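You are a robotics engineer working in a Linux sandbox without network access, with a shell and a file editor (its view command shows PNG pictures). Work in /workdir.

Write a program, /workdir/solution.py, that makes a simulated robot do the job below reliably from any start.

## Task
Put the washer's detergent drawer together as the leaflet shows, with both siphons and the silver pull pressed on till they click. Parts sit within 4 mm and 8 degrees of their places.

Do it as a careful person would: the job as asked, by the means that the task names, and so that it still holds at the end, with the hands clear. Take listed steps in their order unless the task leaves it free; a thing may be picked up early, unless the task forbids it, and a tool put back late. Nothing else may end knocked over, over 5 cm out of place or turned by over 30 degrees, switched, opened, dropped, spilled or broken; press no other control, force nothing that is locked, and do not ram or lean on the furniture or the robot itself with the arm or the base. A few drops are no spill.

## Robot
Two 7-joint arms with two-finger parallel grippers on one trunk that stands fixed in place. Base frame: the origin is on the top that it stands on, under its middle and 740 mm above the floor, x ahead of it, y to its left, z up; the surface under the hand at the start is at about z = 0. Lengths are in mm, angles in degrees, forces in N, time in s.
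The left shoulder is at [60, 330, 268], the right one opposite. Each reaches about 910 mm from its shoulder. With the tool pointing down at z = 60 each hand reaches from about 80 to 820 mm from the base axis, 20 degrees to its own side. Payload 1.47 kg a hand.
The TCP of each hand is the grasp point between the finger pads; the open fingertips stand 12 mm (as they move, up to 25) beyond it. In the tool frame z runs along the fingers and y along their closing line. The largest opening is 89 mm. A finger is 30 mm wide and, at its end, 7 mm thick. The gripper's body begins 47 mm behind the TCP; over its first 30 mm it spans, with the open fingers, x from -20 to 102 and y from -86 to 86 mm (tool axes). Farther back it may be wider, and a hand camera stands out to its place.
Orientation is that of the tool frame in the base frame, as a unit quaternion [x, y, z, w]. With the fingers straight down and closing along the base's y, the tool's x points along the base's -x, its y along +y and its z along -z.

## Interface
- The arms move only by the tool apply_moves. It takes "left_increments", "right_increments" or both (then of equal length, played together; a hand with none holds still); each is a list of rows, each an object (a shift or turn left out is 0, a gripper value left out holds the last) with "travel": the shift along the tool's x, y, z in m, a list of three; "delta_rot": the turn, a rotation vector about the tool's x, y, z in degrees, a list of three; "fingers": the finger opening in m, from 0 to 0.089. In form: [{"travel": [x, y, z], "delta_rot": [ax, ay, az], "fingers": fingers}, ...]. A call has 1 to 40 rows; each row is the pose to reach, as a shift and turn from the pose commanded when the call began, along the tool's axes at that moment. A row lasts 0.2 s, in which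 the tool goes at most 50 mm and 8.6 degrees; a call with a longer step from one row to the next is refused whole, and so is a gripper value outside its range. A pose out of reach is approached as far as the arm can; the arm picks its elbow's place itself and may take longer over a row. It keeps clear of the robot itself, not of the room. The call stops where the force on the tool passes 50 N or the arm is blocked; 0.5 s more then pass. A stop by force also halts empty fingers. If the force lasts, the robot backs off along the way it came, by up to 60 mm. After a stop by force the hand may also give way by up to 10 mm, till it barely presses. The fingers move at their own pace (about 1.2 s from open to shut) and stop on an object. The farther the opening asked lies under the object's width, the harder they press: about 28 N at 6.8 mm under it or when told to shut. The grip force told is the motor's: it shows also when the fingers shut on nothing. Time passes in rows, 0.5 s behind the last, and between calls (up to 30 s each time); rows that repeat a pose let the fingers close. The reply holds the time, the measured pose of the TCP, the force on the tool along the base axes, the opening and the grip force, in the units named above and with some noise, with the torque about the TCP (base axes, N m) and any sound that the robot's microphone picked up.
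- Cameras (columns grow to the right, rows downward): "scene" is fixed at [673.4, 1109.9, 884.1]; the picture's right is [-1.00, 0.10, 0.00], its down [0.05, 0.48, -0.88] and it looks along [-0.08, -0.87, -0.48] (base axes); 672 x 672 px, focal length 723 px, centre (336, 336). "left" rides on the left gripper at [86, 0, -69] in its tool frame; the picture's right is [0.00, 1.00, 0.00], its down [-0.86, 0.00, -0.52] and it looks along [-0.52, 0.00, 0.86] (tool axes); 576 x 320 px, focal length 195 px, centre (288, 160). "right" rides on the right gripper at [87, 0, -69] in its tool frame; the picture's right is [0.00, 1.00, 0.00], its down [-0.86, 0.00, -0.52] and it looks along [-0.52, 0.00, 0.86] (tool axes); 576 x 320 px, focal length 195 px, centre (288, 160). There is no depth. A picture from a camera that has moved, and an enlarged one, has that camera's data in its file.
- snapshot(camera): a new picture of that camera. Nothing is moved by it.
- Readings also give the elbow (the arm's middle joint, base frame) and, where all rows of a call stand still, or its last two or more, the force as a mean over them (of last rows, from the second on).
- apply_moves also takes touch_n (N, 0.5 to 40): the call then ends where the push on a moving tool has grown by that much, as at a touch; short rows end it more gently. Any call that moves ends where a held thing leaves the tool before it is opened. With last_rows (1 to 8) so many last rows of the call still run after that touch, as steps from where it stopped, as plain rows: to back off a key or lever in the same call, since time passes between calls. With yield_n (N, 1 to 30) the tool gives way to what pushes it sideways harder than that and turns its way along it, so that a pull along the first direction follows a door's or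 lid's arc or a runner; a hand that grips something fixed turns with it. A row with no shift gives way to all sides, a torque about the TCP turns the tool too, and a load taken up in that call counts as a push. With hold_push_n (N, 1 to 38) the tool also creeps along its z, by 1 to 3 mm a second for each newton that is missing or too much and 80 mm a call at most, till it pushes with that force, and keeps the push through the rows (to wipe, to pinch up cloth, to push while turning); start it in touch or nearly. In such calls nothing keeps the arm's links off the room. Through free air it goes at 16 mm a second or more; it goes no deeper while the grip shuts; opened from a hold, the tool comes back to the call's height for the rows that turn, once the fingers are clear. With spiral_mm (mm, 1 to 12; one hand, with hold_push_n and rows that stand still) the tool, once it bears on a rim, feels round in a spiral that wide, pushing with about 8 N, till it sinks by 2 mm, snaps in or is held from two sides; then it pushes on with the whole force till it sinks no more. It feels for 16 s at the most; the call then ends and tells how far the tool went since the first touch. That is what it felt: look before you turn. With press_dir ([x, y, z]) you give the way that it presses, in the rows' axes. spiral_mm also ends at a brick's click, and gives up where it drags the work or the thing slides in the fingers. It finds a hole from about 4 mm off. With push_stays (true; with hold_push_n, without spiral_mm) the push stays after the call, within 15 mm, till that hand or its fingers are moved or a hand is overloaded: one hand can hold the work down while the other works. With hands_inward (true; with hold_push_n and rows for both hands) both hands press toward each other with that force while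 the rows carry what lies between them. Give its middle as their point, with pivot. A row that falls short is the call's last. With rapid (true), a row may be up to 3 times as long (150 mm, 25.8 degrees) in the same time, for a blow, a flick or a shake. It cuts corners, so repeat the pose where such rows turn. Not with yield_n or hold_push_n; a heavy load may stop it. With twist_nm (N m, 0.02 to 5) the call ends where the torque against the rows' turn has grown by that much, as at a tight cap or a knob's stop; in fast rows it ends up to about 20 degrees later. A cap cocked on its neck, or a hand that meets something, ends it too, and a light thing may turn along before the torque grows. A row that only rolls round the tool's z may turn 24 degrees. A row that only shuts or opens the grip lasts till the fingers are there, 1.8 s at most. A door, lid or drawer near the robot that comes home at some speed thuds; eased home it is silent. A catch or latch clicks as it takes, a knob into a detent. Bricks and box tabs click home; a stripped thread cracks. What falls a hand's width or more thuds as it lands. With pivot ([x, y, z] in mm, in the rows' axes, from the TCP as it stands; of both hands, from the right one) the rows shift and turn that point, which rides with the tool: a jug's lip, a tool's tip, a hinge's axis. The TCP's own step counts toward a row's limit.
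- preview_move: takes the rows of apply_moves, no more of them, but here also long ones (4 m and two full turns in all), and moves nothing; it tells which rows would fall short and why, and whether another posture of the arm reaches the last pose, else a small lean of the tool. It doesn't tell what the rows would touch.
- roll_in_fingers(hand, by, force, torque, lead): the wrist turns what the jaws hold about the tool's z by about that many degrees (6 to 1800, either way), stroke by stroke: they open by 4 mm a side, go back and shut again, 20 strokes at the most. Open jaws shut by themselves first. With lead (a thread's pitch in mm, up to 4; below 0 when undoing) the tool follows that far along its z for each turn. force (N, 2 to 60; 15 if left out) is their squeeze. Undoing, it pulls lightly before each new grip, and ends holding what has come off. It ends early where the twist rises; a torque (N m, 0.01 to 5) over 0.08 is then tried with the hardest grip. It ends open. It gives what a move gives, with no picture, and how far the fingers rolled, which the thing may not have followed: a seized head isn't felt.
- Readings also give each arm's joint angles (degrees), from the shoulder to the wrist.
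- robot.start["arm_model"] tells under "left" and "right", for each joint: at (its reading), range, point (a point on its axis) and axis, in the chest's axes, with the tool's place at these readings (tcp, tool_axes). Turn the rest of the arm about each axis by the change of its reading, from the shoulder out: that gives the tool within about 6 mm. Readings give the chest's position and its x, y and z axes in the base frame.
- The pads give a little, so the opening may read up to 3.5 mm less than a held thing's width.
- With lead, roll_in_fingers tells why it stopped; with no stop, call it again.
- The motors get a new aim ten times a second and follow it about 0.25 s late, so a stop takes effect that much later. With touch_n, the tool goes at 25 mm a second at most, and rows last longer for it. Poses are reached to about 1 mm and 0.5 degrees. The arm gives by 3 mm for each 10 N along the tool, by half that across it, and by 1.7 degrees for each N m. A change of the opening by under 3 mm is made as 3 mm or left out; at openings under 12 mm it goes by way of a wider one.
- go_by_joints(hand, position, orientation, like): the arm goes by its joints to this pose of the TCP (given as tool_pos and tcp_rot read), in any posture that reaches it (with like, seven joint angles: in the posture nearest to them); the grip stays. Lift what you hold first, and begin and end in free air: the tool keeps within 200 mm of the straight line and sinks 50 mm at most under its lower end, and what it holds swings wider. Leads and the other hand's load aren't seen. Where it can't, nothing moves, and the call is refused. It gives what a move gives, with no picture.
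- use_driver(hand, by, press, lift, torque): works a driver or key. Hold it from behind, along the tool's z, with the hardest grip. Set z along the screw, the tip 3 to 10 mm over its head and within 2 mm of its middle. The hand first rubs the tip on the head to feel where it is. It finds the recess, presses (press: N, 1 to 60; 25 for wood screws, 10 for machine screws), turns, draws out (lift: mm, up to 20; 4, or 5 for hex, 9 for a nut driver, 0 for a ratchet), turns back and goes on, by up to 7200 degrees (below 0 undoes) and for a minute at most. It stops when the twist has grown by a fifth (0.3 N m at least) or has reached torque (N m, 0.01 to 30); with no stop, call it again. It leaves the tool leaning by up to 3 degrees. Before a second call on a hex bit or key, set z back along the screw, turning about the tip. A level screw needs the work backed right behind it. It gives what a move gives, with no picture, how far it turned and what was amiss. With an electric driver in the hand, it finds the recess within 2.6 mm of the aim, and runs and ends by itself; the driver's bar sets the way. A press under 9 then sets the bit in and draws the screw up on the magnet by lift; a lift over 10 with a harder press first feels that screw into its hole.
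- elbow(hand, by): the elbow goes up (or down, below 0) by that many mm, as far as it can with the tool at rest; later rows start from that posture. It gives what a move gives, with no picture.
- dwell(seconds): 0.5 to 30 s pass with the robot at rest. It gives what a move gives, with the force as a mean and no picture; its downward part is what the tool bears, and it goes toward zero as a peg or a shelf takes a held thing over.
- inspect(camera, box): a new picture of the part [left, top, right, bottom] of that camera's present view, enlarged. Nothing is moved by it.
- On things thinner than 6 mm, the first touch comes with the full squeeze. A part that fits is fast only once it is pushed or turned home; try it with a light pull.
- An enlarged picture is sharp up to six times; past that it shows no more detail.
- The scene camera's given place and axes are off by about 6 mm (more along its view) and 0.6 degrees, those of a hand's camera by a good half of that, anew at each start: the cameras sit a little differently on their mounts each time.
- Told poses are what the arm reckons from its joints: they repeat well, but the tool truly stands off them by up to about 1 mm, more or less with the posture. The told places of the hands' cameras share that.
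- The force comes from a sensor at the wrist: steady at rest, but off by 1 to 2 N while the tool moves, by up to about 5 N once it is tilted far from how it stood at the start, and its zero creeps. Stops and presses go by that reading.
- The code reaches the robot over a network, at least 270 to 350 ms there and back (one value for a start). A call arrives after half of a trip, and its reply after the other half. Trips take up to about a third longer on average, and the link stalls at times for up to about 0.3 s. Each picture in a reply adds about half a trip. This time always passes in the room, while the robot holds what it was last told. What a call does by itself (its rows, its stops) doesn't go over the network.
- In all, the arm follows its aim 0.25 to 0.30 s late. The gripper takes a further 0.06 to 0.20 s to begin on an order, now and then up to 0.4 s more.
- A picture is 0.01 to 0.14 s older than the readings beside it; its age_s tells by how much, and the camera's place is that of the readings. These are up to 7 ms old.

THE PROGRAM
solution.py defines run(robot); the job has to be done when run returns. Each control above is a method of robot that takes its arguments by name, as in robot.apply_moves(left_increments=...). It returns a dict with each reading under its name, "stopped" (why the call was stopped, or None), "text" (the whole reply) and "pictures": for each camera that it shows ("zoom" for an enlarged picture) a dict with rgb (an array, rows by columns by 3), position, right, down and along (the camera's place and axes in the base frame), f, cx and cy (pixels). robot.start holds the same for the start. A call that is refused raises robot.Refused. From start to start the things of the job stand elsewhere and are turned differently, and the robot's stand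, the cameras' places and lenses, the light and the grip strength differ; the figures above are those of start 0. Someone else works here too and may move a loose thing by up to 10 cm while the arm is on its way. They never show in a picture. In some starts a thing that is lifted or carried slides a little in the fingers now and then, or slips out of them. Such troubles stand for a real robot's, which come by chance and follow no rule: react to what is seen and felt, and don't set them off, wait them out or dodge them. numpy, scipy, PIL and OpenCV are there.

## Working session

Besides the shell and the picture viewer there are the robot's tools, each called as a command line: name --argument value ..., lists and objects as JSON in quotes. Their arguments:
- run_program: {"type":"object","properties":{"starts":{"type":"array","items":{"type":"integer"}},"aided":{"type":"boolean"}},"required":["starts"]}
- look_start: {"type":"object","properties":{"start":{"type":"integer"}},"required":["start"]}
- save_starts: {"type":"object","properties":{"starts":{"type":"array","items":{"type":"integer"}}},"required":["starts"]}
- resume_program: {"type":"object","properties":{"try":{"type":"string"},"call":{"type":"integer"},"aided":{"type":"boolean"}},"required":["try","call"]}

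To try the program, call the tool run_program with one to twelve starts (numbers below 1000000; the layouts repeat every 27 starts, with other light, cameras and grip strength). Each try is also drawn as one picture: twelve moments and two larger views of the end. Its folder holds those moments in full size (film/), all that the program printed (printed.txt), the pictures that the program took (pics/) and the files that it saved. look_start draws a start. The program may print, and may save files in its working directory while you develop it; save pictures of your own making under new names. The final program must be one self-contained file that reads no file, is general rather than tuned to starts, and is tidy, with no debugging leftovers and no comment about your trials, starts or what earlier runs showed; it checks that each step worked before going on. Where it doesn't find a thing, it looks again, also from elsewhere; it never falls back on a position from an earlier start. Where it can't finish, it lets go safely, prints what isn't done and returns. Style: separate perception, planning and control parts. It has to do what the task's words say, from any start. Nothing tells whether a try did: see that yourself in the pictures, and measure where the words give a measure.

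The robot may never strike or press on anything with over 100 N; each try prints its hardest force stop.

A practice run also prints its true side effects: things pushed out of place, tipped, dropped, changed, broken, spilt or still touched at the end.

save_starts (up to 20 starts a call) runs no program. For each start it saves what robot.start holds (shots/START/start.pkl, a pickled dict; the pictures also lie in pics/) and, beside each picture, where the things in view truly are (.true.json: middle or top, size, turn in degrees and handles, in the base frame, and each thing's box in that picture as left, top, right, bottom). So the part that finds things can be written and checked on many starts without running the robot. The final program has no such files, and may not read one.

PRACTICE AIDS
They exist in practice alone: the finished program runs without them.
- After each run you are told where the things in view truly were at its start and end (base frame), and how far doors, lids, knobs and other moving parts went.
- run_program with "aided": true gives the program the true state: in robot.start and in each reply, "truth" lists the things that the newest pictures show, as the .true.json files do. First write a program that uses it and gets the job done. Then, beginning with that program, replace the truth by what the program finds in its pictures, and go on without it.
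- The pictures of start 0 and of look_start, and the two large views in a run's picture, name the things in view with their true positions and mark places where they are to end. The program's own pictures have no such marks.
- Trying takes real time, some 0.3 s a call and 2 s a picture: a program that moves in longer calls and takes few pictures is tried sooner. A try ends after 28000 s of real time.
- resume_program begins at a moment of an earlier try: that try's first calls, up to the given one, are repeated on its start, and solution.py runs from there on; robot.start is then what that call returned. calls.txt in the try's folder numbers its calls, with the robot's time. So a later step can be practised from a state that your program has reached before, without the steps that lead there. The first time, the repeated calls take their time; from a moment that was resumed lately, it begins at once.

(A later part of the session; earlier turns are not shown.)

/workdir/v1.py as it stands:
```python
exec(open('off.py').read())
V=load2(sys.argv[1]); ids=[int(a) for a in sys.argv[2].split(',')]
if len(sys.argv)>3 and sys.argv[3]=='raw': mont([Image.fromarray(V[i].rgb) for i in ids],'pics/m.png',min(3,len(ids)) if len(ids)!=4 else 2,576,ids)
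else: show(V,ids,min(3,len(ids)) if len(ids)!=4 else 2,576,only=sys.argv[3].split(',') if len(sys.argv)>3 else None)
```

run_program --starts '[47,51,31,35,15,18,21,22,23,26]' --aided true

```text
start 47: the program ran to its end; ended at 1354 s after 663 calls; force stops 5, the hardest at 83 N; side effects: none; picture: runs/022_start47/film.png
truly, at the start (base frame, mm): detergent drawer shell middle [536.0, -267.0, 20.0], turned 92.0 degrees; teal flap middle [338.0, -315.0, 35.0], turned 6.0 degrees; dark sieve middle [239.0, -326.0, 35.0], turned 6.0 degrees; orange flap middle [738.0, -305.0, 35.0], turned 1.0 degrees; gel cup middle [734.0, -135.0, 32.0], turned 1.0 degrees; slotted cover middle [828.0, -127.0, 26.0], turned 108.0 degrees; release catch middle [698.0, -338.0, 32.0], turned -107.0 degrees; drawer front panel middle [269.0, -148.0, 43.0], turned 6.0 degrees; blue siphon middle [797.0, -187.0, 18.0], turned -152.0 degrees; pink siphon middle [728.0, -265.0, 20.0], turned 43.0 degrees; silver drawer pull middle [165.0, -248.0, 18.0], turned 52.0 degrees; detergent drawer leaflet middle [495.0, 102.0, 133.0], turned -19.0 degrees; insert board middle [786.0, -218.0, 11.0], turned 1.0 degrees; panel board middle [280.0, -246.0, 11.0], turned 6.0 degrees
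truly, at the end (base frame, mm): detergent drawer shell middle [536.0, -266.0, 20.0], turned 92.0 degrees; teal flap middle [536.0, -315.0, 31.0], turned -88.0 degrees; dark sieve middle [468.0, -320.0, 31.0], turned 92.0 degrees; orange flap middle [558.0, -205.0, 31.0], turned -88.0 degrees; gel cup middle [596.0, -314.0, 28.0], turned 92.0 degrees; slotted cover middle [593.0, -254.0, 44.0], turned 92.0 degrees; release catch middle [510.0, -257.0, 28.0], turned -88.0 degrees; drawer front panel middle [655.0, -260.0, 36.0], turned 92.0 degrees; blue siphon middle [458.0, -259.0, 32.0], turned -66.0 degrees; pink siphon middle [478.0, -208.0, 32.0], turned -67.0 degrees; silver drawer pull middle [664.0, -260.0, 60.0], turned 92.0 degrees; panel board middle [280.0, -246.0, 11.0], turned 6.0 degrees
[160] The blue siphon: the approach was stopped in row 4 (left hand): the force on the tool passed its limit at 50 N (the readings are from after the stop); the commanded pose is now the measured one.
[176] The blue siphon: the approach was stopped in row 6 (left hand): the force on the tool passed its limit at 75 N (the readings are from after the stop); the commanded pose is now the measured one.
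[192] The blue siphon: the approach was stopped in row 6 (left hand): the force on the tool passed its limit at 83 N (the readings are from after the stop); the commanded pose is now the measured one.
[234] The blue siphon: the approach was stopped in row 6 (left hand): the force on the tool passed its limit at 73 N (the readings are from after the stop); the commanded pose is now the measured one.
[249] The blue siphon: the approach was stopped in row 6 (left hand): the force on the tool passed its limit at 66 N (the readings are from after the stop); the commanded pose is now the measured one.
[281] The blue siphon: it is no longer there.
[663] The drawer is put together.
[663] TRUE worst 2.1 mm front panel, 1 deg; off: [] real 1873s

start 51: the program ran to its end; ended at 1045 s after 560 calls; force stops 0; side effects: none; picture: runs/022_start51/film.png
truly, at the start (base frame, mm): detergent drawer shell middle [540.0, -59.0, 20.0], turned 89.0 degrees; teal flap middle [618.0, -266.0, 35.0], turned 92.0 degrees; dark sieve middle [621.0, -366.0, 35.0], turned 92.0 degrees; orange flap middle [613.0, 140.0, 35.0], turned 90.0 degrees; gel cup middle [443.0, 139.0, 32.0], turned 90.0 degrees; slotted cover middle [452.0, 239.0, 27.0], turned 90.0 degrees; release catch middle [657.0, 155.0, 32.0], turned -90.0 degrees; drawer front panel middle [666.0, -259.0, 43.0], turned -94.0 degrees; blue siphon middle [564.0, 212.0, 18.0], turned 72.0 degrees; pink siphon middle [642.0, 237.0, 20.0], turned -60.0 degrees; silver drawer pull middle [540.0, -445.0, 10.0], turned 3.0 degrees; insert board middle [528.0, 190.0, 11.0], turned 90.0 degrees; panel board middle [545.0, -319.0, 11.0], turned 92.0 degrees; detergent drawer leaflet middle [203.0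, -21.0, 133.0], turned 77.0 degrees
truly, at the end (base frame, mm): detergent drawer shell middle [541.0, -60.0, 20.0], turned 89.0 degrees; teal flap middle [538.0, -109.0, 31.0], turned 89.0 degrees; dark sieve middle [470.0, -109.0, 31.0], turned 89.0 degrees; orange flap middle [566.0, -1.0, 31.0], turned 89.0 degrees; gel cup middle [598.0, -111.0, 28.0], turned -90.0 degrees; slotted cover middle [599.0, -50.0, 44.0], turned 89.0 degrees; release catch middle [516.0, -49.0, 28.0], turned -91.0 degrees; drawer front panel middle [660.0, -62.0, 36.0], turned 89.0 degrees; blue siphon middle [463.0, -49.0, 32.0], turned 32.0 degrees; pink siphon middle [486.0, 1.0, 32.0], turned 79.0 degrees; silver drawer pull middle [669.0, -62.0, 60.0], turned 89.0 degrees; panel board middle [545.0, -319.0, 11.0], turned 92.0 degrees
[469] The silver pull: the other hand doesn't see it.
[495] The silver pull: the other hand doesn't see it.
[559] The drawer is put together.
[559] TRUE worst 1.2 mm orange flap, 2 deg; off: [] real 1461s

start 31: the program ran to its end; ended at 1043 s after 537 calls; force stops 0; side effects: none; picture: runs/022_start31/film.png
truly, at the start (base frame, mm): detergent drawer shell middle [561.0, 140.0, 20.0], turned 101.0 degrees; teal flap middle [605.0, -70.0, 35.0], turned 90.0 degrees; dark sieve middle [605.0, -170.0, 35.0], turned 90.0 degrees; orange flap middle [615.0, 345.0, 35.0], turned 90.0 degrees; gel cup middle [445.0, 345.0, 32.0], turned 90.0 degrees; slotted cover middle [530.0, 350.0, 19.0], turned -96.0 degrees; release catch middle [583.0, 409.0, 32.0], turned 90.0 degrees; drawer front panel middle [451.0, -179.0, 43.0], turned 75.0 degrees; blue siphon middle [698.0, 484.0, 10.0], turned -159.0 degrees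; pink siphon middle [512.0, 427.0, 20.0], turned 169.0 degrees; silver drawer pull middle [534.0, -193.0, 19.0], turned 111.0 degrees; detergent drawer leaflet middle [218.0, 50.0, 133.0], turned 98.0 degrees; panel board middle [530.0, -120.0, 11.0], turned 90.0 degrees; insert board middle [530.0, 395.0, 11.0], turned 90.0 degrees
truly, at the end (base frame, mm): detergent drawer shell middle [561.0, 137.0, 20.0], turned 102.0 degrees; teal flap middle [569.0, 88.0, 31.0], turned 102.0 degrees; dark sieve middle [503.0, 73.0, 31.0], turned 101.0 degrees; orange flap middle [573.0, 201.0, 31.0], turned 102.0 degrees; gel cup middle [628.0, 99.0, 28.0], turned 102.0 degrees; slotted cover middle [616.0, 159.0, 44.0], turned -78.0 degrees; release catch middle [535.0, 142.0, 28.0], turned -79.0 degrees; drawer front panel middle [678.0, 162.0, 36.0], turned 102.0 degrees; blue siphon middle [483.0, 131.0, 32.0], turned -134.0 degrees; pink siphon middle [495.0, 184.0, 32.0], turned -102.0 degrees; silver drawer pull middle [687.0, 164.0, 60.0], turned 102.0 degrees; insert board middle [529.0, 395.0, 11.0], turned 90.0 degrees
[537] The drawer is put together.
[537] TRUE worst 2.0 mm silver pull, 1 deg; off: [] real 1488s

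start 35: the program ran to its end; ended at 998 s after 503 calls; force stops 0; side effects: none; picture: runs/022_start35/film.png
truly, at the start (base frame, mm): detergent drawer shell middle [530.0, 22.0, 20.0], turned 91.0 degrees; teal flap middle [602.0, -166.0, 35.0], turned 89.0 degrees; dark sieve middle [600.0, -266.0, 35.0], turned 89.0 degrees; orange flap middle [615.0, 245.0, 35.0], turned 90.0 degrees; gel cup middle [445.0, 245.0, 32.0], turned 90.0 degrees; slotted cover middle [677.0, 195.0, 16.0], turned 6.0 degrees; release catch middle [696.0, 309.0, 7.0], turned -60.0 degrees; drawer front panel middle [456.0, -229.0, 43.0], turned -94.0 degrees; blue siphon middle [620.0, 350.0, 18.0], turned -1.0 degrees; pink siphon middle [528.0, 318.0, 20.0], turned -155.0 degrees; silver drawer pull middle [545.0, -314.0, 19.0], turned 115.0 degrees; panel board middle [526.0, -215.0, 11.0], turned 89.0 degrees; detergent drawer leaflet middle [199.0, 35.0, 133.0], turned 92.0 degrees
truly, at the end (base frame, mm): detergent drawer shell middle [528.0, 21.0, 20.0], turned 91.0 degrees; teal flap middle [527.0, -28.0, 31.0], turned 91.0 degrees; dark sieve middle [460.0, -30.0, 31.0], turned 91.0 degrees; orange flap middle [552.0, 83.0, 31.0], turned 91.0 degrees; gel cup middle [588.0, -27.0, 28.0], turned 91.0 degrees; slotted cover middle [587.0, 33.0, 44.0], turned -89.0 degrees; release catch middle [503.0, 31.0, 28.0], turned -88.0 degrees; drawer front panel middle [647.0, 24.0, 36.0], turned 91.0 degrees; blue siphon middle [450.0, 30.0, 32.0], turned 50.0 degrees; pink siphon middle [472.0, 80.0, 32.0], turned 86.0 degrees; silver drawer pull middle [657.0, 24.0, 60.0], turned 91.0 degrees; insert board middle [530.0, 295.0, 11.0],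 turned 90.0 degrees
[503] The drawer is put together.
[503] TRUE worst 2.3 mm silver pull, 1 deg; off: [] real 1411s

start 15: the program ran to its end; ended at 923 s after 490 calls; force stops 0; side effects: none; picture: runs/022_start15/film.png
truly, at the start (base frame, mm): detergent drawer shell middle [534.0, -72.0, 20.0], turned 81.0 degrees; teal flap middle [626.0, -253.0, 35.0], turned 90.0 degrees; dark sieve middle [625.0, -353.0, 35.0], turned 90.0 degrees; orange flap middle [614.0, 142.0, 35.0], turned 91.0 degrees; gel cup middle [446.0, 122.0, 32.0], turned 67.0 degrees; slotted cover middle [453.0, 240.0, 27.0], turned 91.0 degrees; release catch middle [513.0, 149.0, 32.0], turned -100.0 degrees; drawer front panel middle [452.0, -302.0, 43.0], turned 90.0 degrees; blue siphon middle [659.0, 146.0, 17.0], turned -50.0 degrees; pink siphon middle [634.0, 225.0, 20.0], turned -18.0 degrees; silver drawer pull middle [537.0, -407.0, 19.0], turned -88.0 degrees; panel board middle [550.0, -303.0, 11.0], turned 90.0 degrees; detergent drawer leaflet middle [224.0, -16.0, 133.0], turned 76.0 degrees
truly, at the end (base frame, mm): detergent drawer shell middle [537.0, -72.0, 20.0], turned 81.0 degrees; teal flap middle [527.0, -121.0, 31.0], turned 81.0 degrees; dark sieve middle [460.0, -110.0, 31.0], turned 81.0 degrees; orange flap middle [571.0, -16.0, 31.0], turned 81.0 degrees; gel cup middle [586.0, -130.0, 28.0], turned -99.0 degrees; slotted cover middle [596.0, -72.0, 44.0], turned 81.0 degrees; release catch middle [513.0, -58.0, 28.0], turned -99.0 degrees; drawer front panel middle [654.0, -92.0, 36.0], turned 81.0 degrees; blue siphon middle [461.0, -50.0, 32.0], turned 177.0 degrees; pink siphon middle [492.0, -4.0, 32.0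], turned 60.0 degrees; silver drawer pull middle [664.0, -93.0, 60.0], turned 81.0 degrees; panel board middle [550.0, -303.0, 11.0], turned 90.0 degrees
[490] The drawer is put together.
[490] TRUE worst 2.0 mm silver pull, 2 deg; off: [] real 1368s

start 18: the program ran to its end; ended at 1202 s after 640 calls; force stops 0; side effects: none; picture: runs/022_start18/film.png
truly, at the start (base frame, mm): detergent drawer shell middle [532.0, -78.0, 20.0], turned 96.0 degrees; teal flap middle [606.0, -259.0, 35.0], turned 90.0 degrees; dark sieve middle [605.0, -359.0, 35.0], turned 90.0 degrees; orange flap middle [615.0, 145.0, 35.0], turned 90.0 degrees; gel cup middle [453.0, 117.0, 32.0], turned -87.0 degrees; slotted cover middle [447.0, 226.0, 27.0], turned -114.0 degrees; release catch middle [545.0, 256.0, 32.0], turned 68.0 degrees; drawer front panel middle [431.0, -308.0, 43.0], turned 90.0 degrees; blue siphon middle [654.0, 192.0, 17.0], turned 80.0 degrees; pink siphon middle [572.0, 176.0, 20.0], turned 169.0 degrees; silver drawer pull middle [651.0, -317.0, 19.0], turned 73.0 degrees; insert board middle [530.0, 195.0, 11.0], turned 90.0 degrees; panel board middle [530.0, -309.0, 11.0], turned 90.0 degrees; detergent drawer leaflet middle [218.0, -17.0, 133.0], turned 81.0 degrees
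truly, at the end (base frame, mm): detergent drawer shell middle [530.0, -78.0, 20.0], turned 96.0 degrees; teal flap middle [533.0, -128.0, 31.0], turned 96.0 degrees; dark sieve middle [466.0, -135.0, 31.0], turned 96.0 degrees; orange flap middle [548.0, -15.0, 31.0], turned 96.0 degrees; gel cup middle [593.0, -120.0, 28.0], turned 96.0 degrees; slotted cover middle [586.0, -62.0, 44.0], turned -84.0 degrees; release catch middle [504.0, -71.0, 28.0], turned 97.0 degrees; drawer front panel middle [648.0, -65.0, 36.0], turned 96.0 degrees; blue siphon middle [451.0, -76.0, 32.0], turned 112.0 degrees; pink siphon middle [469.0, -24.0, 32.0], turned 62.0 degrees; silver drawer pull middle [658.0, -64.0, 60.0], turned 96.0 degrees; panel board middle [530.0, -309.0, 11.0], turned 89.0 degrees
[113] The pink siphon: the swing was stopped (left hand): the held thing left the tool; the commanded pose is now the measured one.
[640] The drawer is put together.
[640] TRUE worst 1.9 mm silver pull, 2 deg; off: [] real 1732s

start 21: the program ran to its end; ended at 1174 s after 597 calls; force stops 0; side effects: none; picture: runs/022_start21/film.png
truly, at the start (base frame, mm): detergent drawer shell middle [538.0, 36.0, 20.0], turned 73.0 degrees; teal flap middle [618.0, -169.0, 35.0], turned 91.0 degrees; dark sieve middle [621.0, -269.0, 35.0], turned 91.0 degrees; orange flap middle [615.0, 245.0, 35.0], turned 90.0 degrees; gel cup middle [453.0, 205.0, 32.0], turned -175.0 degrees; slotted cover middle [408.0, 348.0, 22.0], turned 170.0 degrees; release catch middle [691.0, 211.0, 7.0], turned -117.0 degrees; drawer front panel middle [511.0, -300.0, 43.0], turned 58.0 degrees; blue siphon middle [437.0, 274.0, 18.0], turned 33.0 degrees; pink siphon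 middle [508.0, 342.0, 20.0], turned -102.0 degrees; silver drawer pull middle [660.0, -179.0, 19.0], turned -93.0 degrees; panel board middle [545.0, -220.0, 11.0], turned 91.0 degrees; detergent drawer leaflet middle [222.0, 76.0, 133.0], turned 93.0 degrees; insert board middle [530.0, 295.0, 11.0], turned 90.0 degrees
truly, at the end (base frame, mm): detergent drawer shell middle [540.0, 40.0, 20.0], turned 71.0 degrees; teal flap middle [523.0, -7.0, 31.0], turned -109.0 degrees; dark sieve middle [459.0, 15.0, 31.0], turned -109.0 degrees; orange flap middle [583.0, 89.0, 31.0], turned 72.0 degrees; gel cup middle [580.0, -26.0, 28.0], turned -108.0 degrees; slotted cover middle [598.0, 31.0, 44.0], turned 71.0 degrees; release catch middle [520.0, 57.0, 28.0], turned -109.0 degrees; drawer front panel middle [653.0, 3.0, 36.0], turned 71.0 degrees; blue siphon middle [470.0, 74.0, 32.0], turned -141.0 degrees; pink siphon middle [507.0, 115.0, 32.0], turned 101.0 degrees; silver drawer pull middle [662.0, 0.0, 60.0], turned 71.0 degrees; insert board middle [530.0, 295.0, 11.0], turned 90.0 degrees
[335] The dark sieve: the lift was stopped in row 6 (right hand): the held thing left the tool; the commanded pose is now the measured one.
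[597] The drawer is put together.
[597] TRUE worst 2.4 mm silver pull, 1 deg; off: [] real 1697s

start 22: the program ran to its end; ended at 892 s after 492 calls; force stops 0; side effects: none; picture: runs/022_start22/film.png
truly, at the start (base frame, mm): detergent drawer shell middle [535.0, 20.0, 20.0], turned 98.0 degrees; teal flap middle [622.0, -165.0, 35.0], turned 89.0 degrees; dark sieve middle [621.0, -265.0, 35.0], turned 89.0 degrees; orange flap middle [618.0, 239.0, 35.0], turned 89.0 degrees; gel cup middle [449.0, 242.0, 32.0], turned 89.0 degrees; slotted cover middle [573.0, 227.0, 19.0], turned 5.0 degrees; release catch middle [614.0, 309.0, 32.0], turned -1.0 degrees; drawer front panel middle [448.0, -213.0, 43.0], turned 89.0 degrees; blue siphon middle [516.0, 244.0, 18.0], turned 73.0 degrees; pink siphon middle [462.0, 303.0, 20.0], turned -122.0 degrees; silver drawer pull middle [554.0, -300.0, 19.0], turned -35.0 degrees; insert board middle [534.0, 290.0, 11.0], turned 89.0 degrees; detergent drawer leaflet middle [217.0, 23.0, 133.0], turned 100.0 degrees
truly, at the end (base frame, mm): detergent drawer shell middle [540.0, 21.0, 20.0], turned 98.0 degrees; teal flap middle [545.0, -29.0, 31.0], turned 98.0 degrees; dark sieve middle [478.0, -39.0, 31.0], turned 98.0 degrees; orange flap middle [556.0, 84.0, 31.0], turned 98.0 degrees; gel cup middle [605.0, -21.0, 28.0], turned 98.0 degrees; slotted cover middle [597.0, 39.0, 44.0], turned -82.0 degrees; release catch middle [514.0, 27.0, 28.0], turned -82.0 degrees; drawer front panel middle [658.0, 38.0, 36.0], turned 98.0 degrees; blue siphon middle [461.0, 20.0, 32.0], turned 33.0 degrees; pink siphon middle [477.0, 73.0, 32.0], turned 161.0 degrees; silver drawer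 pull middle [668.0, 39.0, 60.0], turned 98.0 degrees; insert board middle [535.0, 290.0, 11.0], turned 89.0 degrees; detergent drawer leaflet middle [217.0, 23.0, 133.0], turned 100.0 degrees
[492] The drawer is put together.
[492] TRUE worst 2.4 mm silver pull, 2 deg; off: [] real 1402s

start 23: the program ran to its end; ended at 924 s after 497 calls; force stops 0; side effects: none; picture: runs/022_start23/film.png
truly, at the start (base frame, mm): detergent drawer shell middle [515.0, -84.0, 20.0], turned 89.0 degrees; teal flap middle [604.0, -269.0, 35.0], turned 89.0 degrees; dark sieve middle [603.0, -369.0, 35.0], turned 89.0 degrees; orange flap middle [598.0, 130.0, 35.0], turned 89.0 degrees; gel cup middle [428.0, 134.0, 32.0], turned 89.0 degrees; slotted cover middle [441.0, 234.0, 27.0], turned 89.0 degrees; release catch middle [564.0, 192.0, 32.0], turned 70.0 degrees; drawer front panel middle [429.0, -317.0, 43.0], turned 89.0 degrees; blue siphon middle [538.0, 119.0, 18.0], turned -93.0 degrees; pink siphon middle [490.0, 119.0, 20.0], turned 155.0 degrees; silver drawer pull middle [671.0, -335.0, 17.0], turned 142.0 degrees; panel board middle [528.0, -318.0, 11.0], turned 89.0 degrees; detergent drawer leaflet middle [213.0, -15.0, 133.0], turned 80.0 degrees; insert board middle [515.0, 182.0, 11.0], turned 89.0 degrees
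truly, at the end (base frame, mm): detergent drawer shell middle [515.0, -84.0, 20.0], turned 89.0 degrees; teal flap middle [512.0, -134.0, 31.0], turned 89.0 degrees; dark sieve middle [444.0, -133.0, 31.0], turned 90.0 degrees; orange flap middle [541.0, -24.0, 31.0], turned 89.0 degrees; gel cup middle [573.0, -136.0, 28.0], turned -91.0 degrees; slotted cover middle [573.0, -74.0, 44.0], turned 89.0 degrees; release catch middle [490.0, -73.0, 28.0], turned 89.0 degrees; drawer front panel middle [634.0, -85.0, 36.0], turned 89.0 degrees; blue siphon middle [437.0, -73.0, 32.0], turned -168.0 degrees; pink siphon middle [460.0, -23.0, 32.0], turned -124.0 degrees; silver drawer pull middle [643.0, -85.0, 60.0], turned 89.0 degrees; panel board middle [528.0, -318.0, 11.0], turned 89.0 degrees
[497] The drawer is put together.
[497] TRUE worst 1.7 mm silver pull, 2 deg; off: [] real 1419s

start 26: the program ran to its end; ended at 1000 s after 518 calls; force stops 0; side effects: none; picture: runs/022_start26/film.png
truly, at the start (base frame, mm): detergent drawer shell middle [568.0, 41.0, 20.0], turned -75.0 degrees; teal flap middle [615.0, -156.0, 35.0], turned 88.0 degrees; dark sieve middle [612.0, -256.0, 35.0], turned 88.0 degrees; orange flap middle [618.0, 237.0, 35.0], turned 90.0 degrees; gel cup middle [486.0, 228.0, 32.0], turned 23.0 degrees; slotted cover middle [493.0, 344.0, 26.0], turned -134.0 degrees; release catch middle [582.0, 270.0, 32.0], turned 167.0 degrees; drawer front panel middle [476.0, -203.0, 43.0], turned 73.0 degrees; blue siphon middle [670.0, 202.0, 14.0], turned 75.0 degrees; pink siphon middle [652.0, 294.0, 20.0], turned 37.0 degrees; silver drawer pull middle [657.0, -280.0, 19.0], turned 104.0 degrees; insert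 board middle [533.0, 287.0, 11.0], turned 90.0 degrees; detergent drawer leaflet middle [222.0, -6.0, 133.0], turned 106.0 degrees
truly, at the end (base frame, mm): detergent drawer shell middle [576.0, 38.0, 20.0], turned -74.0 degrees; teal flap middle [564.0, 87.0, 31.0], turned 106.0 degrees; dark sieve middle [630.0, 106.0, 31.0], turned 106.0 degrees; orange flap middle [568.0, -26.0, 31.0], turned 106.0 degrees; gel cup middle [506.0, 71.0, 28.0], turned -74.0 degrees; slotted cover middle [523.0, 12.0, 44.0], turned 106.0 degrees; release catch middle [603.0, 36.0, 28.0], turned 106.0 degrees; drawer front panel middle [462.0, 5.0, 36.0], turned -74.0 degrees; blue siphon middle [654.0, 50.0, 32.0], turned 115.0 degrees; pink siphon middle [646.0, -4.0, 32.0], turned 99.0 degrees; silver drawer pull middle [453.0, 3.0, 60.0], turned -74.0 degrees
[518] The drawer is put together.
[518] TRUE worst 1.0 mm gel cup, 2 deg; off: [] real 1482s
```

```bash
cd /workdir && cat seg.sh; ./seg.sh 022_start47 125 300 . 140 230
```

```text
#!/bin/bash
# seg.sh run from to name [n]
awk -F'[][ ]' -v a=$2 -v b=$3 '$2>=a && $2<=b' runs/$1/log.txt | grep -E "$4|plan|STOPPED|SHIFT|down|shut|held|skim|lead|\] in |touch|SOUND" | grep -vE "recheck|MOVED" | sed -E 's/ \[[0-9. -]+\] \|T/ |T/; s/ +/ /g' | cut -c1-${6:-150} | head -${5:-30}
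[127 v49 315s] glance pink siphon 0.81 |T d=[ 0. -0.2 -0.5] tilt 0/0 dyaw -5.3
[128 v49 317s] settled 1 [0.15 0.15 0.45]
[129 v49 320s] touch 2.75 [-0.4 -0.4 0.2]
[130 v49 322s] press 2.65 [-0.6 -0.6 3.8]
[131 v49 323s] press 2.45 [-3.2 -1. 11.6]
[132 v49 325s] press 2.25 [-4.7 -1.4 16.2]
[133 v49 326s] SOUND heard snap
[133 v49 326s] press 1.45 [-6.9 -1.9 21.9]
[135 v50 328s] follow shell 0.71 |T d=[ 1.3 -0.4 -0.3] tilt 0/0 dyaw -0.3
[136 v51 328s] glance pink siphon 0.83 |T d=[ 1.2 -0.4 -0.5] tilt 1/0 dyaw -5.3
[136 v51 328s] CHECK pink siphon True [0.58 -0.24 0.68]
[136 v51 328s] CHECKPOINT blue siphon real 710s
[144 v54 346s] find blue siphon 38 0.84 |T d=[0.5 0. 0.2] tilt 87/87 dyaw -1.9
[146 v56 346s] plan right PASS cost 20.1 grip 6.7 w18 pick tilt 15 open 24 c2.5 skims False
[150 v57 374s] glance blue siphon 0.83 |T d=[ 0.9 0.1 -0.5] tilt 87/87 dyaw -1.9
[150 v57 374s] settled 0 [0.06 0.54 0.31]
[151 v57 378s] down [-0.42 -0.3 -0.42 0.15 -0.02 -0.41]
[152 v57 380s] shut 16.60 [ 0. -0.8 -0.1]
[154 v58 382s] held 0.83 16.60 |T d=[ 1.4 0.5 -0.4] tilt 88/87 dyaw -2.8
[154 v58 382s] meeting [454.66 -21.37 130.75] [-0.37 0.71 -0.61] [-0.37 -0.71 -0.61] 21.20 7.50 10.78
[158 v59 390s] held 0.77 16.60 |T d=[1.1 1.7 0.2] tilt 49/49 dyaw -2.7
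[160 v59 396s] STOPPED apply_moves stopped in row 4 (left hand): the force on the tool passed its limit at 50 N (the readings are from after the stop); the commanded pose is now the measured one
[160 v59 396s] PRINT The blue siphon: the approach was stopped in row 4 (left hand): the force on the tool passed its limit at 50 N (the readings are from after the stop); the commanded pose is now the measured one.
[169 v62 410s] find shell 130 0.66 |T d=[ 1.2 -0.2 -0. ] tilt 0/0 dyaw -0.3
[172 v65 410s] held 0.79 16.60 |T d=[ 0.5 1.9 -1. ] tilt 68/68 dyaw 1.7
[172 v65 410s] meeting [453.98 -21.83 130.9 ] [-0.37 0.71 -0.6 ] [-0.37 -0.71 -0.6 ] 21.20 7.50 10.67
[174 v66 418s] held 0.73 16.60 |T d=[ 0.8 2. -0.5] tilt 49/48 dyaw -2.7
[176 v66 424s] STOPPED apply_moves stopped in row 6 (left hand): the force on the tool passed its limit at 75 N (the readings are from after the stop); the commanded pose is now the measured one
[176 v66 424s] PRINT The blue siphon: the approach was stopped in row 6 (left hand): the force on the tool passed its limit at 75 N (the readings are from after the stop); the commanded pose is now the measured one.
[185 v69 441s] find shell 130 0.64 |T d=[ 1.1 -0.3 -0. ] tilt 0/0 dyaw -0.3
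[188 v72 441s] held 0.80 16.60 |T d=[ 0.9 1.5 -0.5] tilt 68/68 dyaw 2.6
[188 v72 441s] meeting [453.69 -22.11 131.4 ] [-0.37 0.71 -0.6 ] [-0.37 -0.71 -0.6 ] 21.20 7.50 10.67
[190 v73 449s] held 0.74 16.60 |T d=[ 0.7 2.5 -0.2] tilt 49/48 dyaw -2.9
[192 v73 455s] STOPPED apply_moves stopped in row 6 (left hand): the force on the tool passed its limit at 83 N (the readings are from after the stop); the commanded pose is now the measured one
[192 v73 455s] PRINT The blue siphon: the approach was stopped in row 6 (left hand): the force on the tool passed its limit at 83 N (the readings are from after the stop); the commanded pose is now the measured one.
[200 v76 470s] find shell 130 0.65 |T d=[ 1.2 -0.3 -0. ] tilt 0/0 dyaw -0.2
[203 v79 470s] held 0.73 16.60 |T d=[ 0.9 1.6 -0.7] tilt 68/68 dyaw -1.4
[205 v80 479s] held 0.61 16.30 |T d=[ 0.4 -0.7 -1.2] tilt 87/87 dyaw -5.4
[207 v80 485s] settled 2 [0.11 0.02 0.12]
[208 v80 488s] set down [-0.14 -0.14 1.57 0.23 0.14 0.17] [-0.9 -0.3 2. ]
[218 v83 504s] find blue siphon 38 0.73 |T d=[0.8 0.5 0.3] tilt 87/87 dyaw 0.4
[220 v85 504s] plan right PASS cost 20.4 grip 6.7 w18 pick tilt 15 open 24 c2.6 skims False
[224 v86 539s] glance blue siphon 0.77 |T d=[ 1. 0.9 -0.2] tilt 86/87 dyaw -0.1
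[224 v86 539s] settled 0 [0.14 0.15 0.02]
[225 v86 542s] down [ 0.21 -0.2 -0.42 -0.14 -0.23 -0.42]
[226 v86 544s] shut 16.60 [-0.3 -0.3 0.2]
[228 v87 546s] held 0.81 16.60 |T d=[ 1.4 1.8 -0.5] tilt 86/87 dyaw 0.1
[228 v87 546s] meeting [454.65 -21.9 134.19] [-0.36 0.71 -0.61] [-0.36 -0.71 -0.61] 21.20 7.50 11.07
[232 v88 556s] held 0.81 16.60 |T d=[ 0.1 0.6 -1.4] tilt 47/48 dyaw 3.0
[234 v88 562s] STOPPED apply_moves stopped in row 6 (left hand): the force on the tool passed its limit at 73 N (the readings are from after the stop); the commanded pose is now the measured one
[234 v88 562s] PRINT The blue siphon: the approach was stopped in row 6 (left hand): the force on the tool passed its limit at 73 N (the readings are from after the stop); the commanded pose is now the measured one.
[242 v91 575s] find shell 130 0.67 |T d=[ 1.4 0.5 -0. ] tilt 0/0 dyaw -0.2
[245 v94 575s] held 0.72 16.30 |T d=[ 1.1 -1.6 -2.3] tilt 98/102 dyaw 4.1
[245 v94 575s] meeting [454.49 -21.52 133.94] [-0.35 0.71 -0.62] [-0.35 -0.71 -0.62] 21.20 7.50 11.31
[247 v95 584s] held 0.67 16.30 |T d=[-1.6 2.5 -4.2] tilt 46/51 dyaw -1.9
[249 v95 589s] STOPPED apply_moves stopped in row 6 (left hand): the force on the tool passed its limit at 66 N (the readings are from after the stop); the commanded pose is now the measured one
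[249 v95 589s] PRINT The blue siphon: the approach was stopped in row 6 (left hand): the force on the tool passed its limit at 66 N (the readings are from after the stop); the commanded pose is now the measured one.
[257 v98 603s] find shell 130 0.67 |T d=[ 1.3 0.4 -0. ] tilt 0/0 dyaw -0.3
[260 v101 603s] held 0.72 16.30 |T d=[ 0.8 -3. -3.4] tilt 99/105 dyaw 4.8
[262 v102 612s] held 0.65 16.30 |T d=[-0.3 -1.8 -4. ] tilt 88/94 dyaw -2.6
[264 v102 618s] settled 2 [0.62 0.61 0.22]
[265 v102 622s] set down [-0.4 0.09 2.89 -0.01 -0.27 -0.08] [-0.3 -0.1 -0.2]
[275 v105 637s] find blue siphon 38 0.83 |T d=[ 0.6 0.7 -0.9] tilt 87/87 dyaw 3.0
[277 v107 637s] plan right to seat cost 12.9 grip 2.9 w21 pick tilt 34 camup False open 37 c2.5 | place tilt 52 open 31 drop 8 c4.5
[281 v108 651s] glance blue siphon 0.00 |T d=[ 0.6 0.7 -0.9] tilt 87/87 dyaw 3.0
[281 v108 651s] PRINT The blue siphon: it is no longer there.
[289 v111 661s] find blue siphon 38 0.83 |T d=[ 0.5 0.6 -0.9] tilt 87/87 dyaw 2.9
[291 v113 661s] plan right to seat cost 13.1 grip 2.3 w21 pick tilt 27 camup False open 37 c2.6 | place tilt 60 open 37 drop 8 c4.2
[295 v114 675s] glance blue siphon 0.74 |T d=[ 0.3 0.5 -0.6] tilt 87/87 dyaw 3.0
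[295 v114 675s] settled 0 [0.02 0.21 0.93]
[296 v114 678s] down [ 0.02 0.1 -0.58 0.19 0.15 0.05]
[297 v114 680s] shut 20.70 [-0.3 0.2 0.7]
[299 v115 682s] held 0.77 20.70 |T d=[ 0.4 0.2 -0.8] tilt 86/87 dyaw 2.1
```

View /workdir/runs/022_start47/film.png

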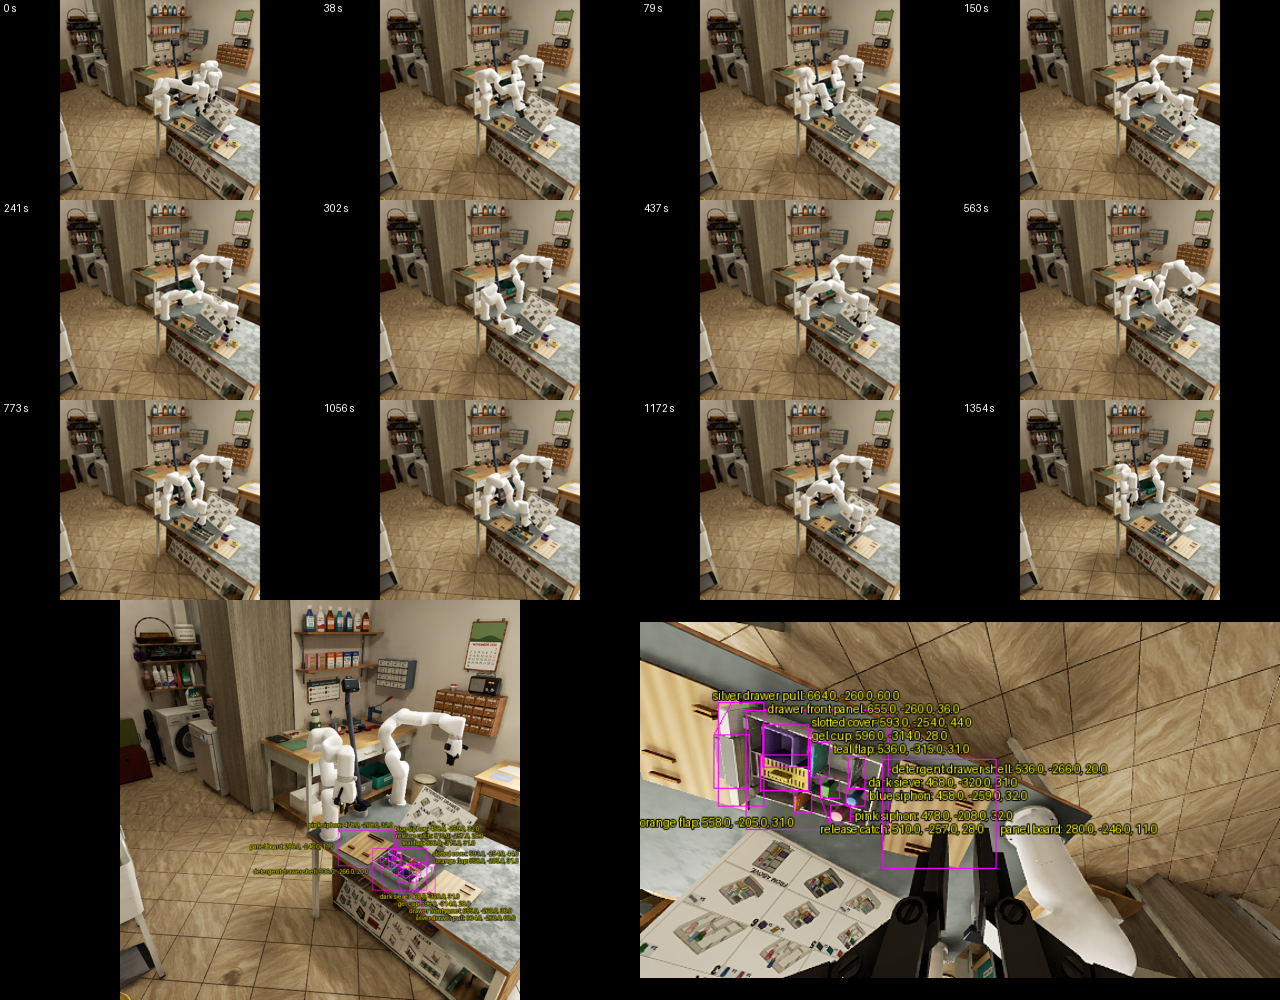

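```bash
cd /workdir && ./seg.sh 022_start51 425 560 . 90 210 | grep -v settled; python v1.py 022_start47 108,114; cp pics/m.png pics/m1.png
```

```text
[427 v148 795s] glance silver pull 0.71 |T d=[1.5 0.2 0.6] tilt 57/55 dyaw -0.3
[428 v148 801s] DRAG [ -0.5 -35. 0. ] [-0.39 0.19 -0.72 0.11 -0.04 -0.02] [0.5 0. 0.7]
[429 v148 806s] dragged [-0.49 34.79 -0.92 0.09 0.21 -0.17] [0.4 2.1 5.4]
[439 v151 822s] find silver pull 38 0.75 |T d=[0.5 0.9 0.8] tilt 53/55 dyaw -0.4
[447 v156 834s] find shell 130 0.69 |T d=[0.1 1. 0. ] tilt 0/0 dyaw 0.3
[449 v158 834s] plan right PASS cost 23.6 grip 8.1 w22 pick tilt 37 open 32 c2.2 skims False
[453 v159 852s] glance silver pull 0.79 |T d=[1.1 1.2 0.3] tilt 53/55 dyaw -0.4
[454 v159 856s] down [ 0.59 0.01 0.01 0.22 -0.04 0.1 ]
[455 v159 857s] shut 22.10 [ 0.2 -0.3 1.7]
[457 v160 860s] held 0.64 22.10 |T d=[ 1.5 0.8 -0.7] tilt 53/54 dyaw 0.4
[457 v160 860s] meeting [467.96 -35.95 146.97] [ 0.44 0.58 -0.69] [-0.16 -0.71 -0.69] 31.60 7.50 13.33
[459 v160 866s] refused it found no way there; nothing moved [ 43.2 -0.5 -24. 133.6 28.4 32. -93.6] [ 89.47 -4.07 -49.27 138.79 102.07 7.02 -33. ]
[460 v160 868s] off posture [ 47.3 -1.8 -17.6 136.1 66.1 19.9 -63.9] [ 66.34 -2.28 -36.64 136.19 65.23 19.51 -63.3 ]
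[463 v161 873s] held 0.79 22.10 |T d=[ 0.6 3.7 -3.7] tilt 45/46 dyaw -0.4
[467 v162 881s] glance silver pull 0.23 |T d=[ 1.7 4.7 -2.5] tilt 45/46 dyaw -0.2
[469 v162 885s] PRINT The silver pull: the other hand doesn't see it.
[476 v165 896s] find shell 130 0.69 |T d=[-0.6 1. 0. ] tilt 0/0 dyaw 0.3
[484 v170 907s] find front panel 38 0.81 |T d=[0.5 0.9 1. ] tilt 0/0 dyaw 0.3
[484 v170 907s] mark front panel [21.36 16.96]
[487 v173 907s] held 0.67 22.10 |T d=[-2. 0.5 -3.9] tilt 90/92 dyaw -0.1
[487 v173 907s] meeting [475.09 -43.23 139.35] [ 0.19 0.69 -0.7 ] [-0.41 -0.59 -0.7 ] 31.60 7.50 12.73
[489 v174 916s] held 0.68 22.10 |T d=[-1.6 4.7 -2.3] tilt 48/49 dyaw -0.9
[493 v175 924s] glance silver pull 0.37 |T d=[ 0. 3.1 -0.3] tilt 48/49 dyaw -0.7
[495 v175 928s] PRINT The silver pull: the other hand doesn't see it.
[502 v178 940s] find shell 130 0.72 |T d=[-0.7 1. 0. ] tilt 0/0 dyaw 0.3
[510 v183 950s] find front panel 38 0.79 |T d=[0.3 0.9 0.6] tilt 0/0 dyaw 0.3
[510 v183 950s] mark front panel [20.92 16.74]
[513 v186 950s] held 0.69 22.10 |T d=[-1.8 0.4 -3.7] tilt 90/92 dyaw 0.1
[513 v186 950s] meeting [490.74 -28.65 138.54] [-0.13 0.71 -0.69] [-0.13 -0.71 -0.69] 31.60 7.50 12.85
[515 v187 959s] held 0.71 22.10 |T d=[-3.1 3.2 -2.5] tilt 48/50 dyaw -0.9
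[519 v188 966s] glance silver pull 0.61 |T d=[-0.7 1. -0.5] tilt 48/50 dyaw 0.3
[521 v188 971s] over [ 0.39 -0.72 0.06 0.09 0.25 0.07] [ 0.3 -0.5 -0.1]
[522 v188 973s] shut 32.00 [ 0.4 -2.2 1.8]
[525 v189 978s] held 0.66 32.00 |T d=[-0.8 0.4 0. ] tilt 48/50 dyaw 0.5
[528 v190 984s] held 0.71 32.00 |T d=[-0.6 -0.1 0.5] tilt 0/1 dyaw 0.1
[529 v191 984s] follow shell 0.49 |T d=[-1.1 0.1 0.1] tilt 0/0 dyaw 0.3
[529 v191 984s] follow front panel 0.53 |T d=[0.1 0.2 0.7] tilt 0/0 dyaw 0.3
[531 v192 988s] held 0.70 32.00 |T d=[-0.2 -1. 0.6] tilt 0/1 dyaw 0.3
[532 v193 988s] follow shell 0.57 |T d=[-1. -0.1 0.2] tilt 0/0 dyaw 0.3
[532 v193 988s] follow front panel 0.54 |T d=[ 0.1 -0. 0.9] tilt 0/0 dyaw 0.2
[533 v193 992s] lead 15.85 False [-0.1 -0.4 0.1] [ 0.11 -0.02 -15.85 0.11 -0.02 0.07]
[534 v193 996s] in 0.66 False [ 0.1 -0.3 2.8] [-0.44 0.53 -0.66 0.35 0.05 -0.1 ]
[541 v194 1011s] glance silver pull 0.79 |T d=[-0. 0.3 0.4] tilt 0/1 dyaw 0.5
[543 v194 1016s] touch 0.93 [-0.1 -0.3 1.1]
[544 v194 1018s] press 0.73 [ 0.1 -0.6 4.2]
[545 v194 1019s] press 0.33 [ 0.4 -0.5 6.3]
[546 v194 1021s] SOUND heard snap
[546 v194 1021s] press -0.37 [-0.1 -1.4 8.6]
[548 v195 1023s] follow shell 0.65 |T d=[-0.8 0.5 0.3] tilt 0/0 dyaw 0.4
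[548 v195 1023s] follow front panel 0.50 |T d=[-0.7 0.7 0.9] tilt 0/2 dyaw 0.4
[549 v196 1023s] glance silver pull 0.61 |T d=[-0.2 0.8 -1.4] tilt 0/2 dyaw 0.6
[549 v196 1023s] CHECK silver pull True [0.69 -2.32 0.37]
[558 v200 1038s] find shell 20 0.74 |T d=[-0. 0.9 0. ] tilt 0/0 dyaw 0.3
[558 v200 1038s] FINAL pink siphon True 0.68 [0.94 0.41 1.39]
[558 v200 1038s] FINAL blue siphon True 0.63 [0.52 0.70 0.98]
[558 v200 1038s] FINAL release catch True 0.66 [0.66 0.34 1.48]
[558 v200 1038s] FINAL orange flap True 0.82 [0.65 0.53 1.65]
[558 v200 1038s] FINAL teal flap True 0.73 [0.53 -0.11 1.05]
[558 v200 1038s] FINAL dark sieve True 0.63 [0.72 0.15 0.97]
[558 v200 1038s] FINAL slotted cover True 0.56 [1.01 -0.53 2.72]
[558 v200 1038s] FINAL gel cup True 0.71 [0.42 0.50 0.33]
[558 v200 1038s] FINAL front panel True 0.72 [2.21 -0.53 0.67]
[558 v200 1038s] FINAL silver pull True 0.69 [0.31 0.14 2.03]
[559 v200 1045s] PRINT The drawer is put together.
[559 v200 1045s] PRINT TRUE worst 1.2 mm orange flap, 2 deg; off: [] real 1461s
[559 v200 1045s] END real 1461s
```

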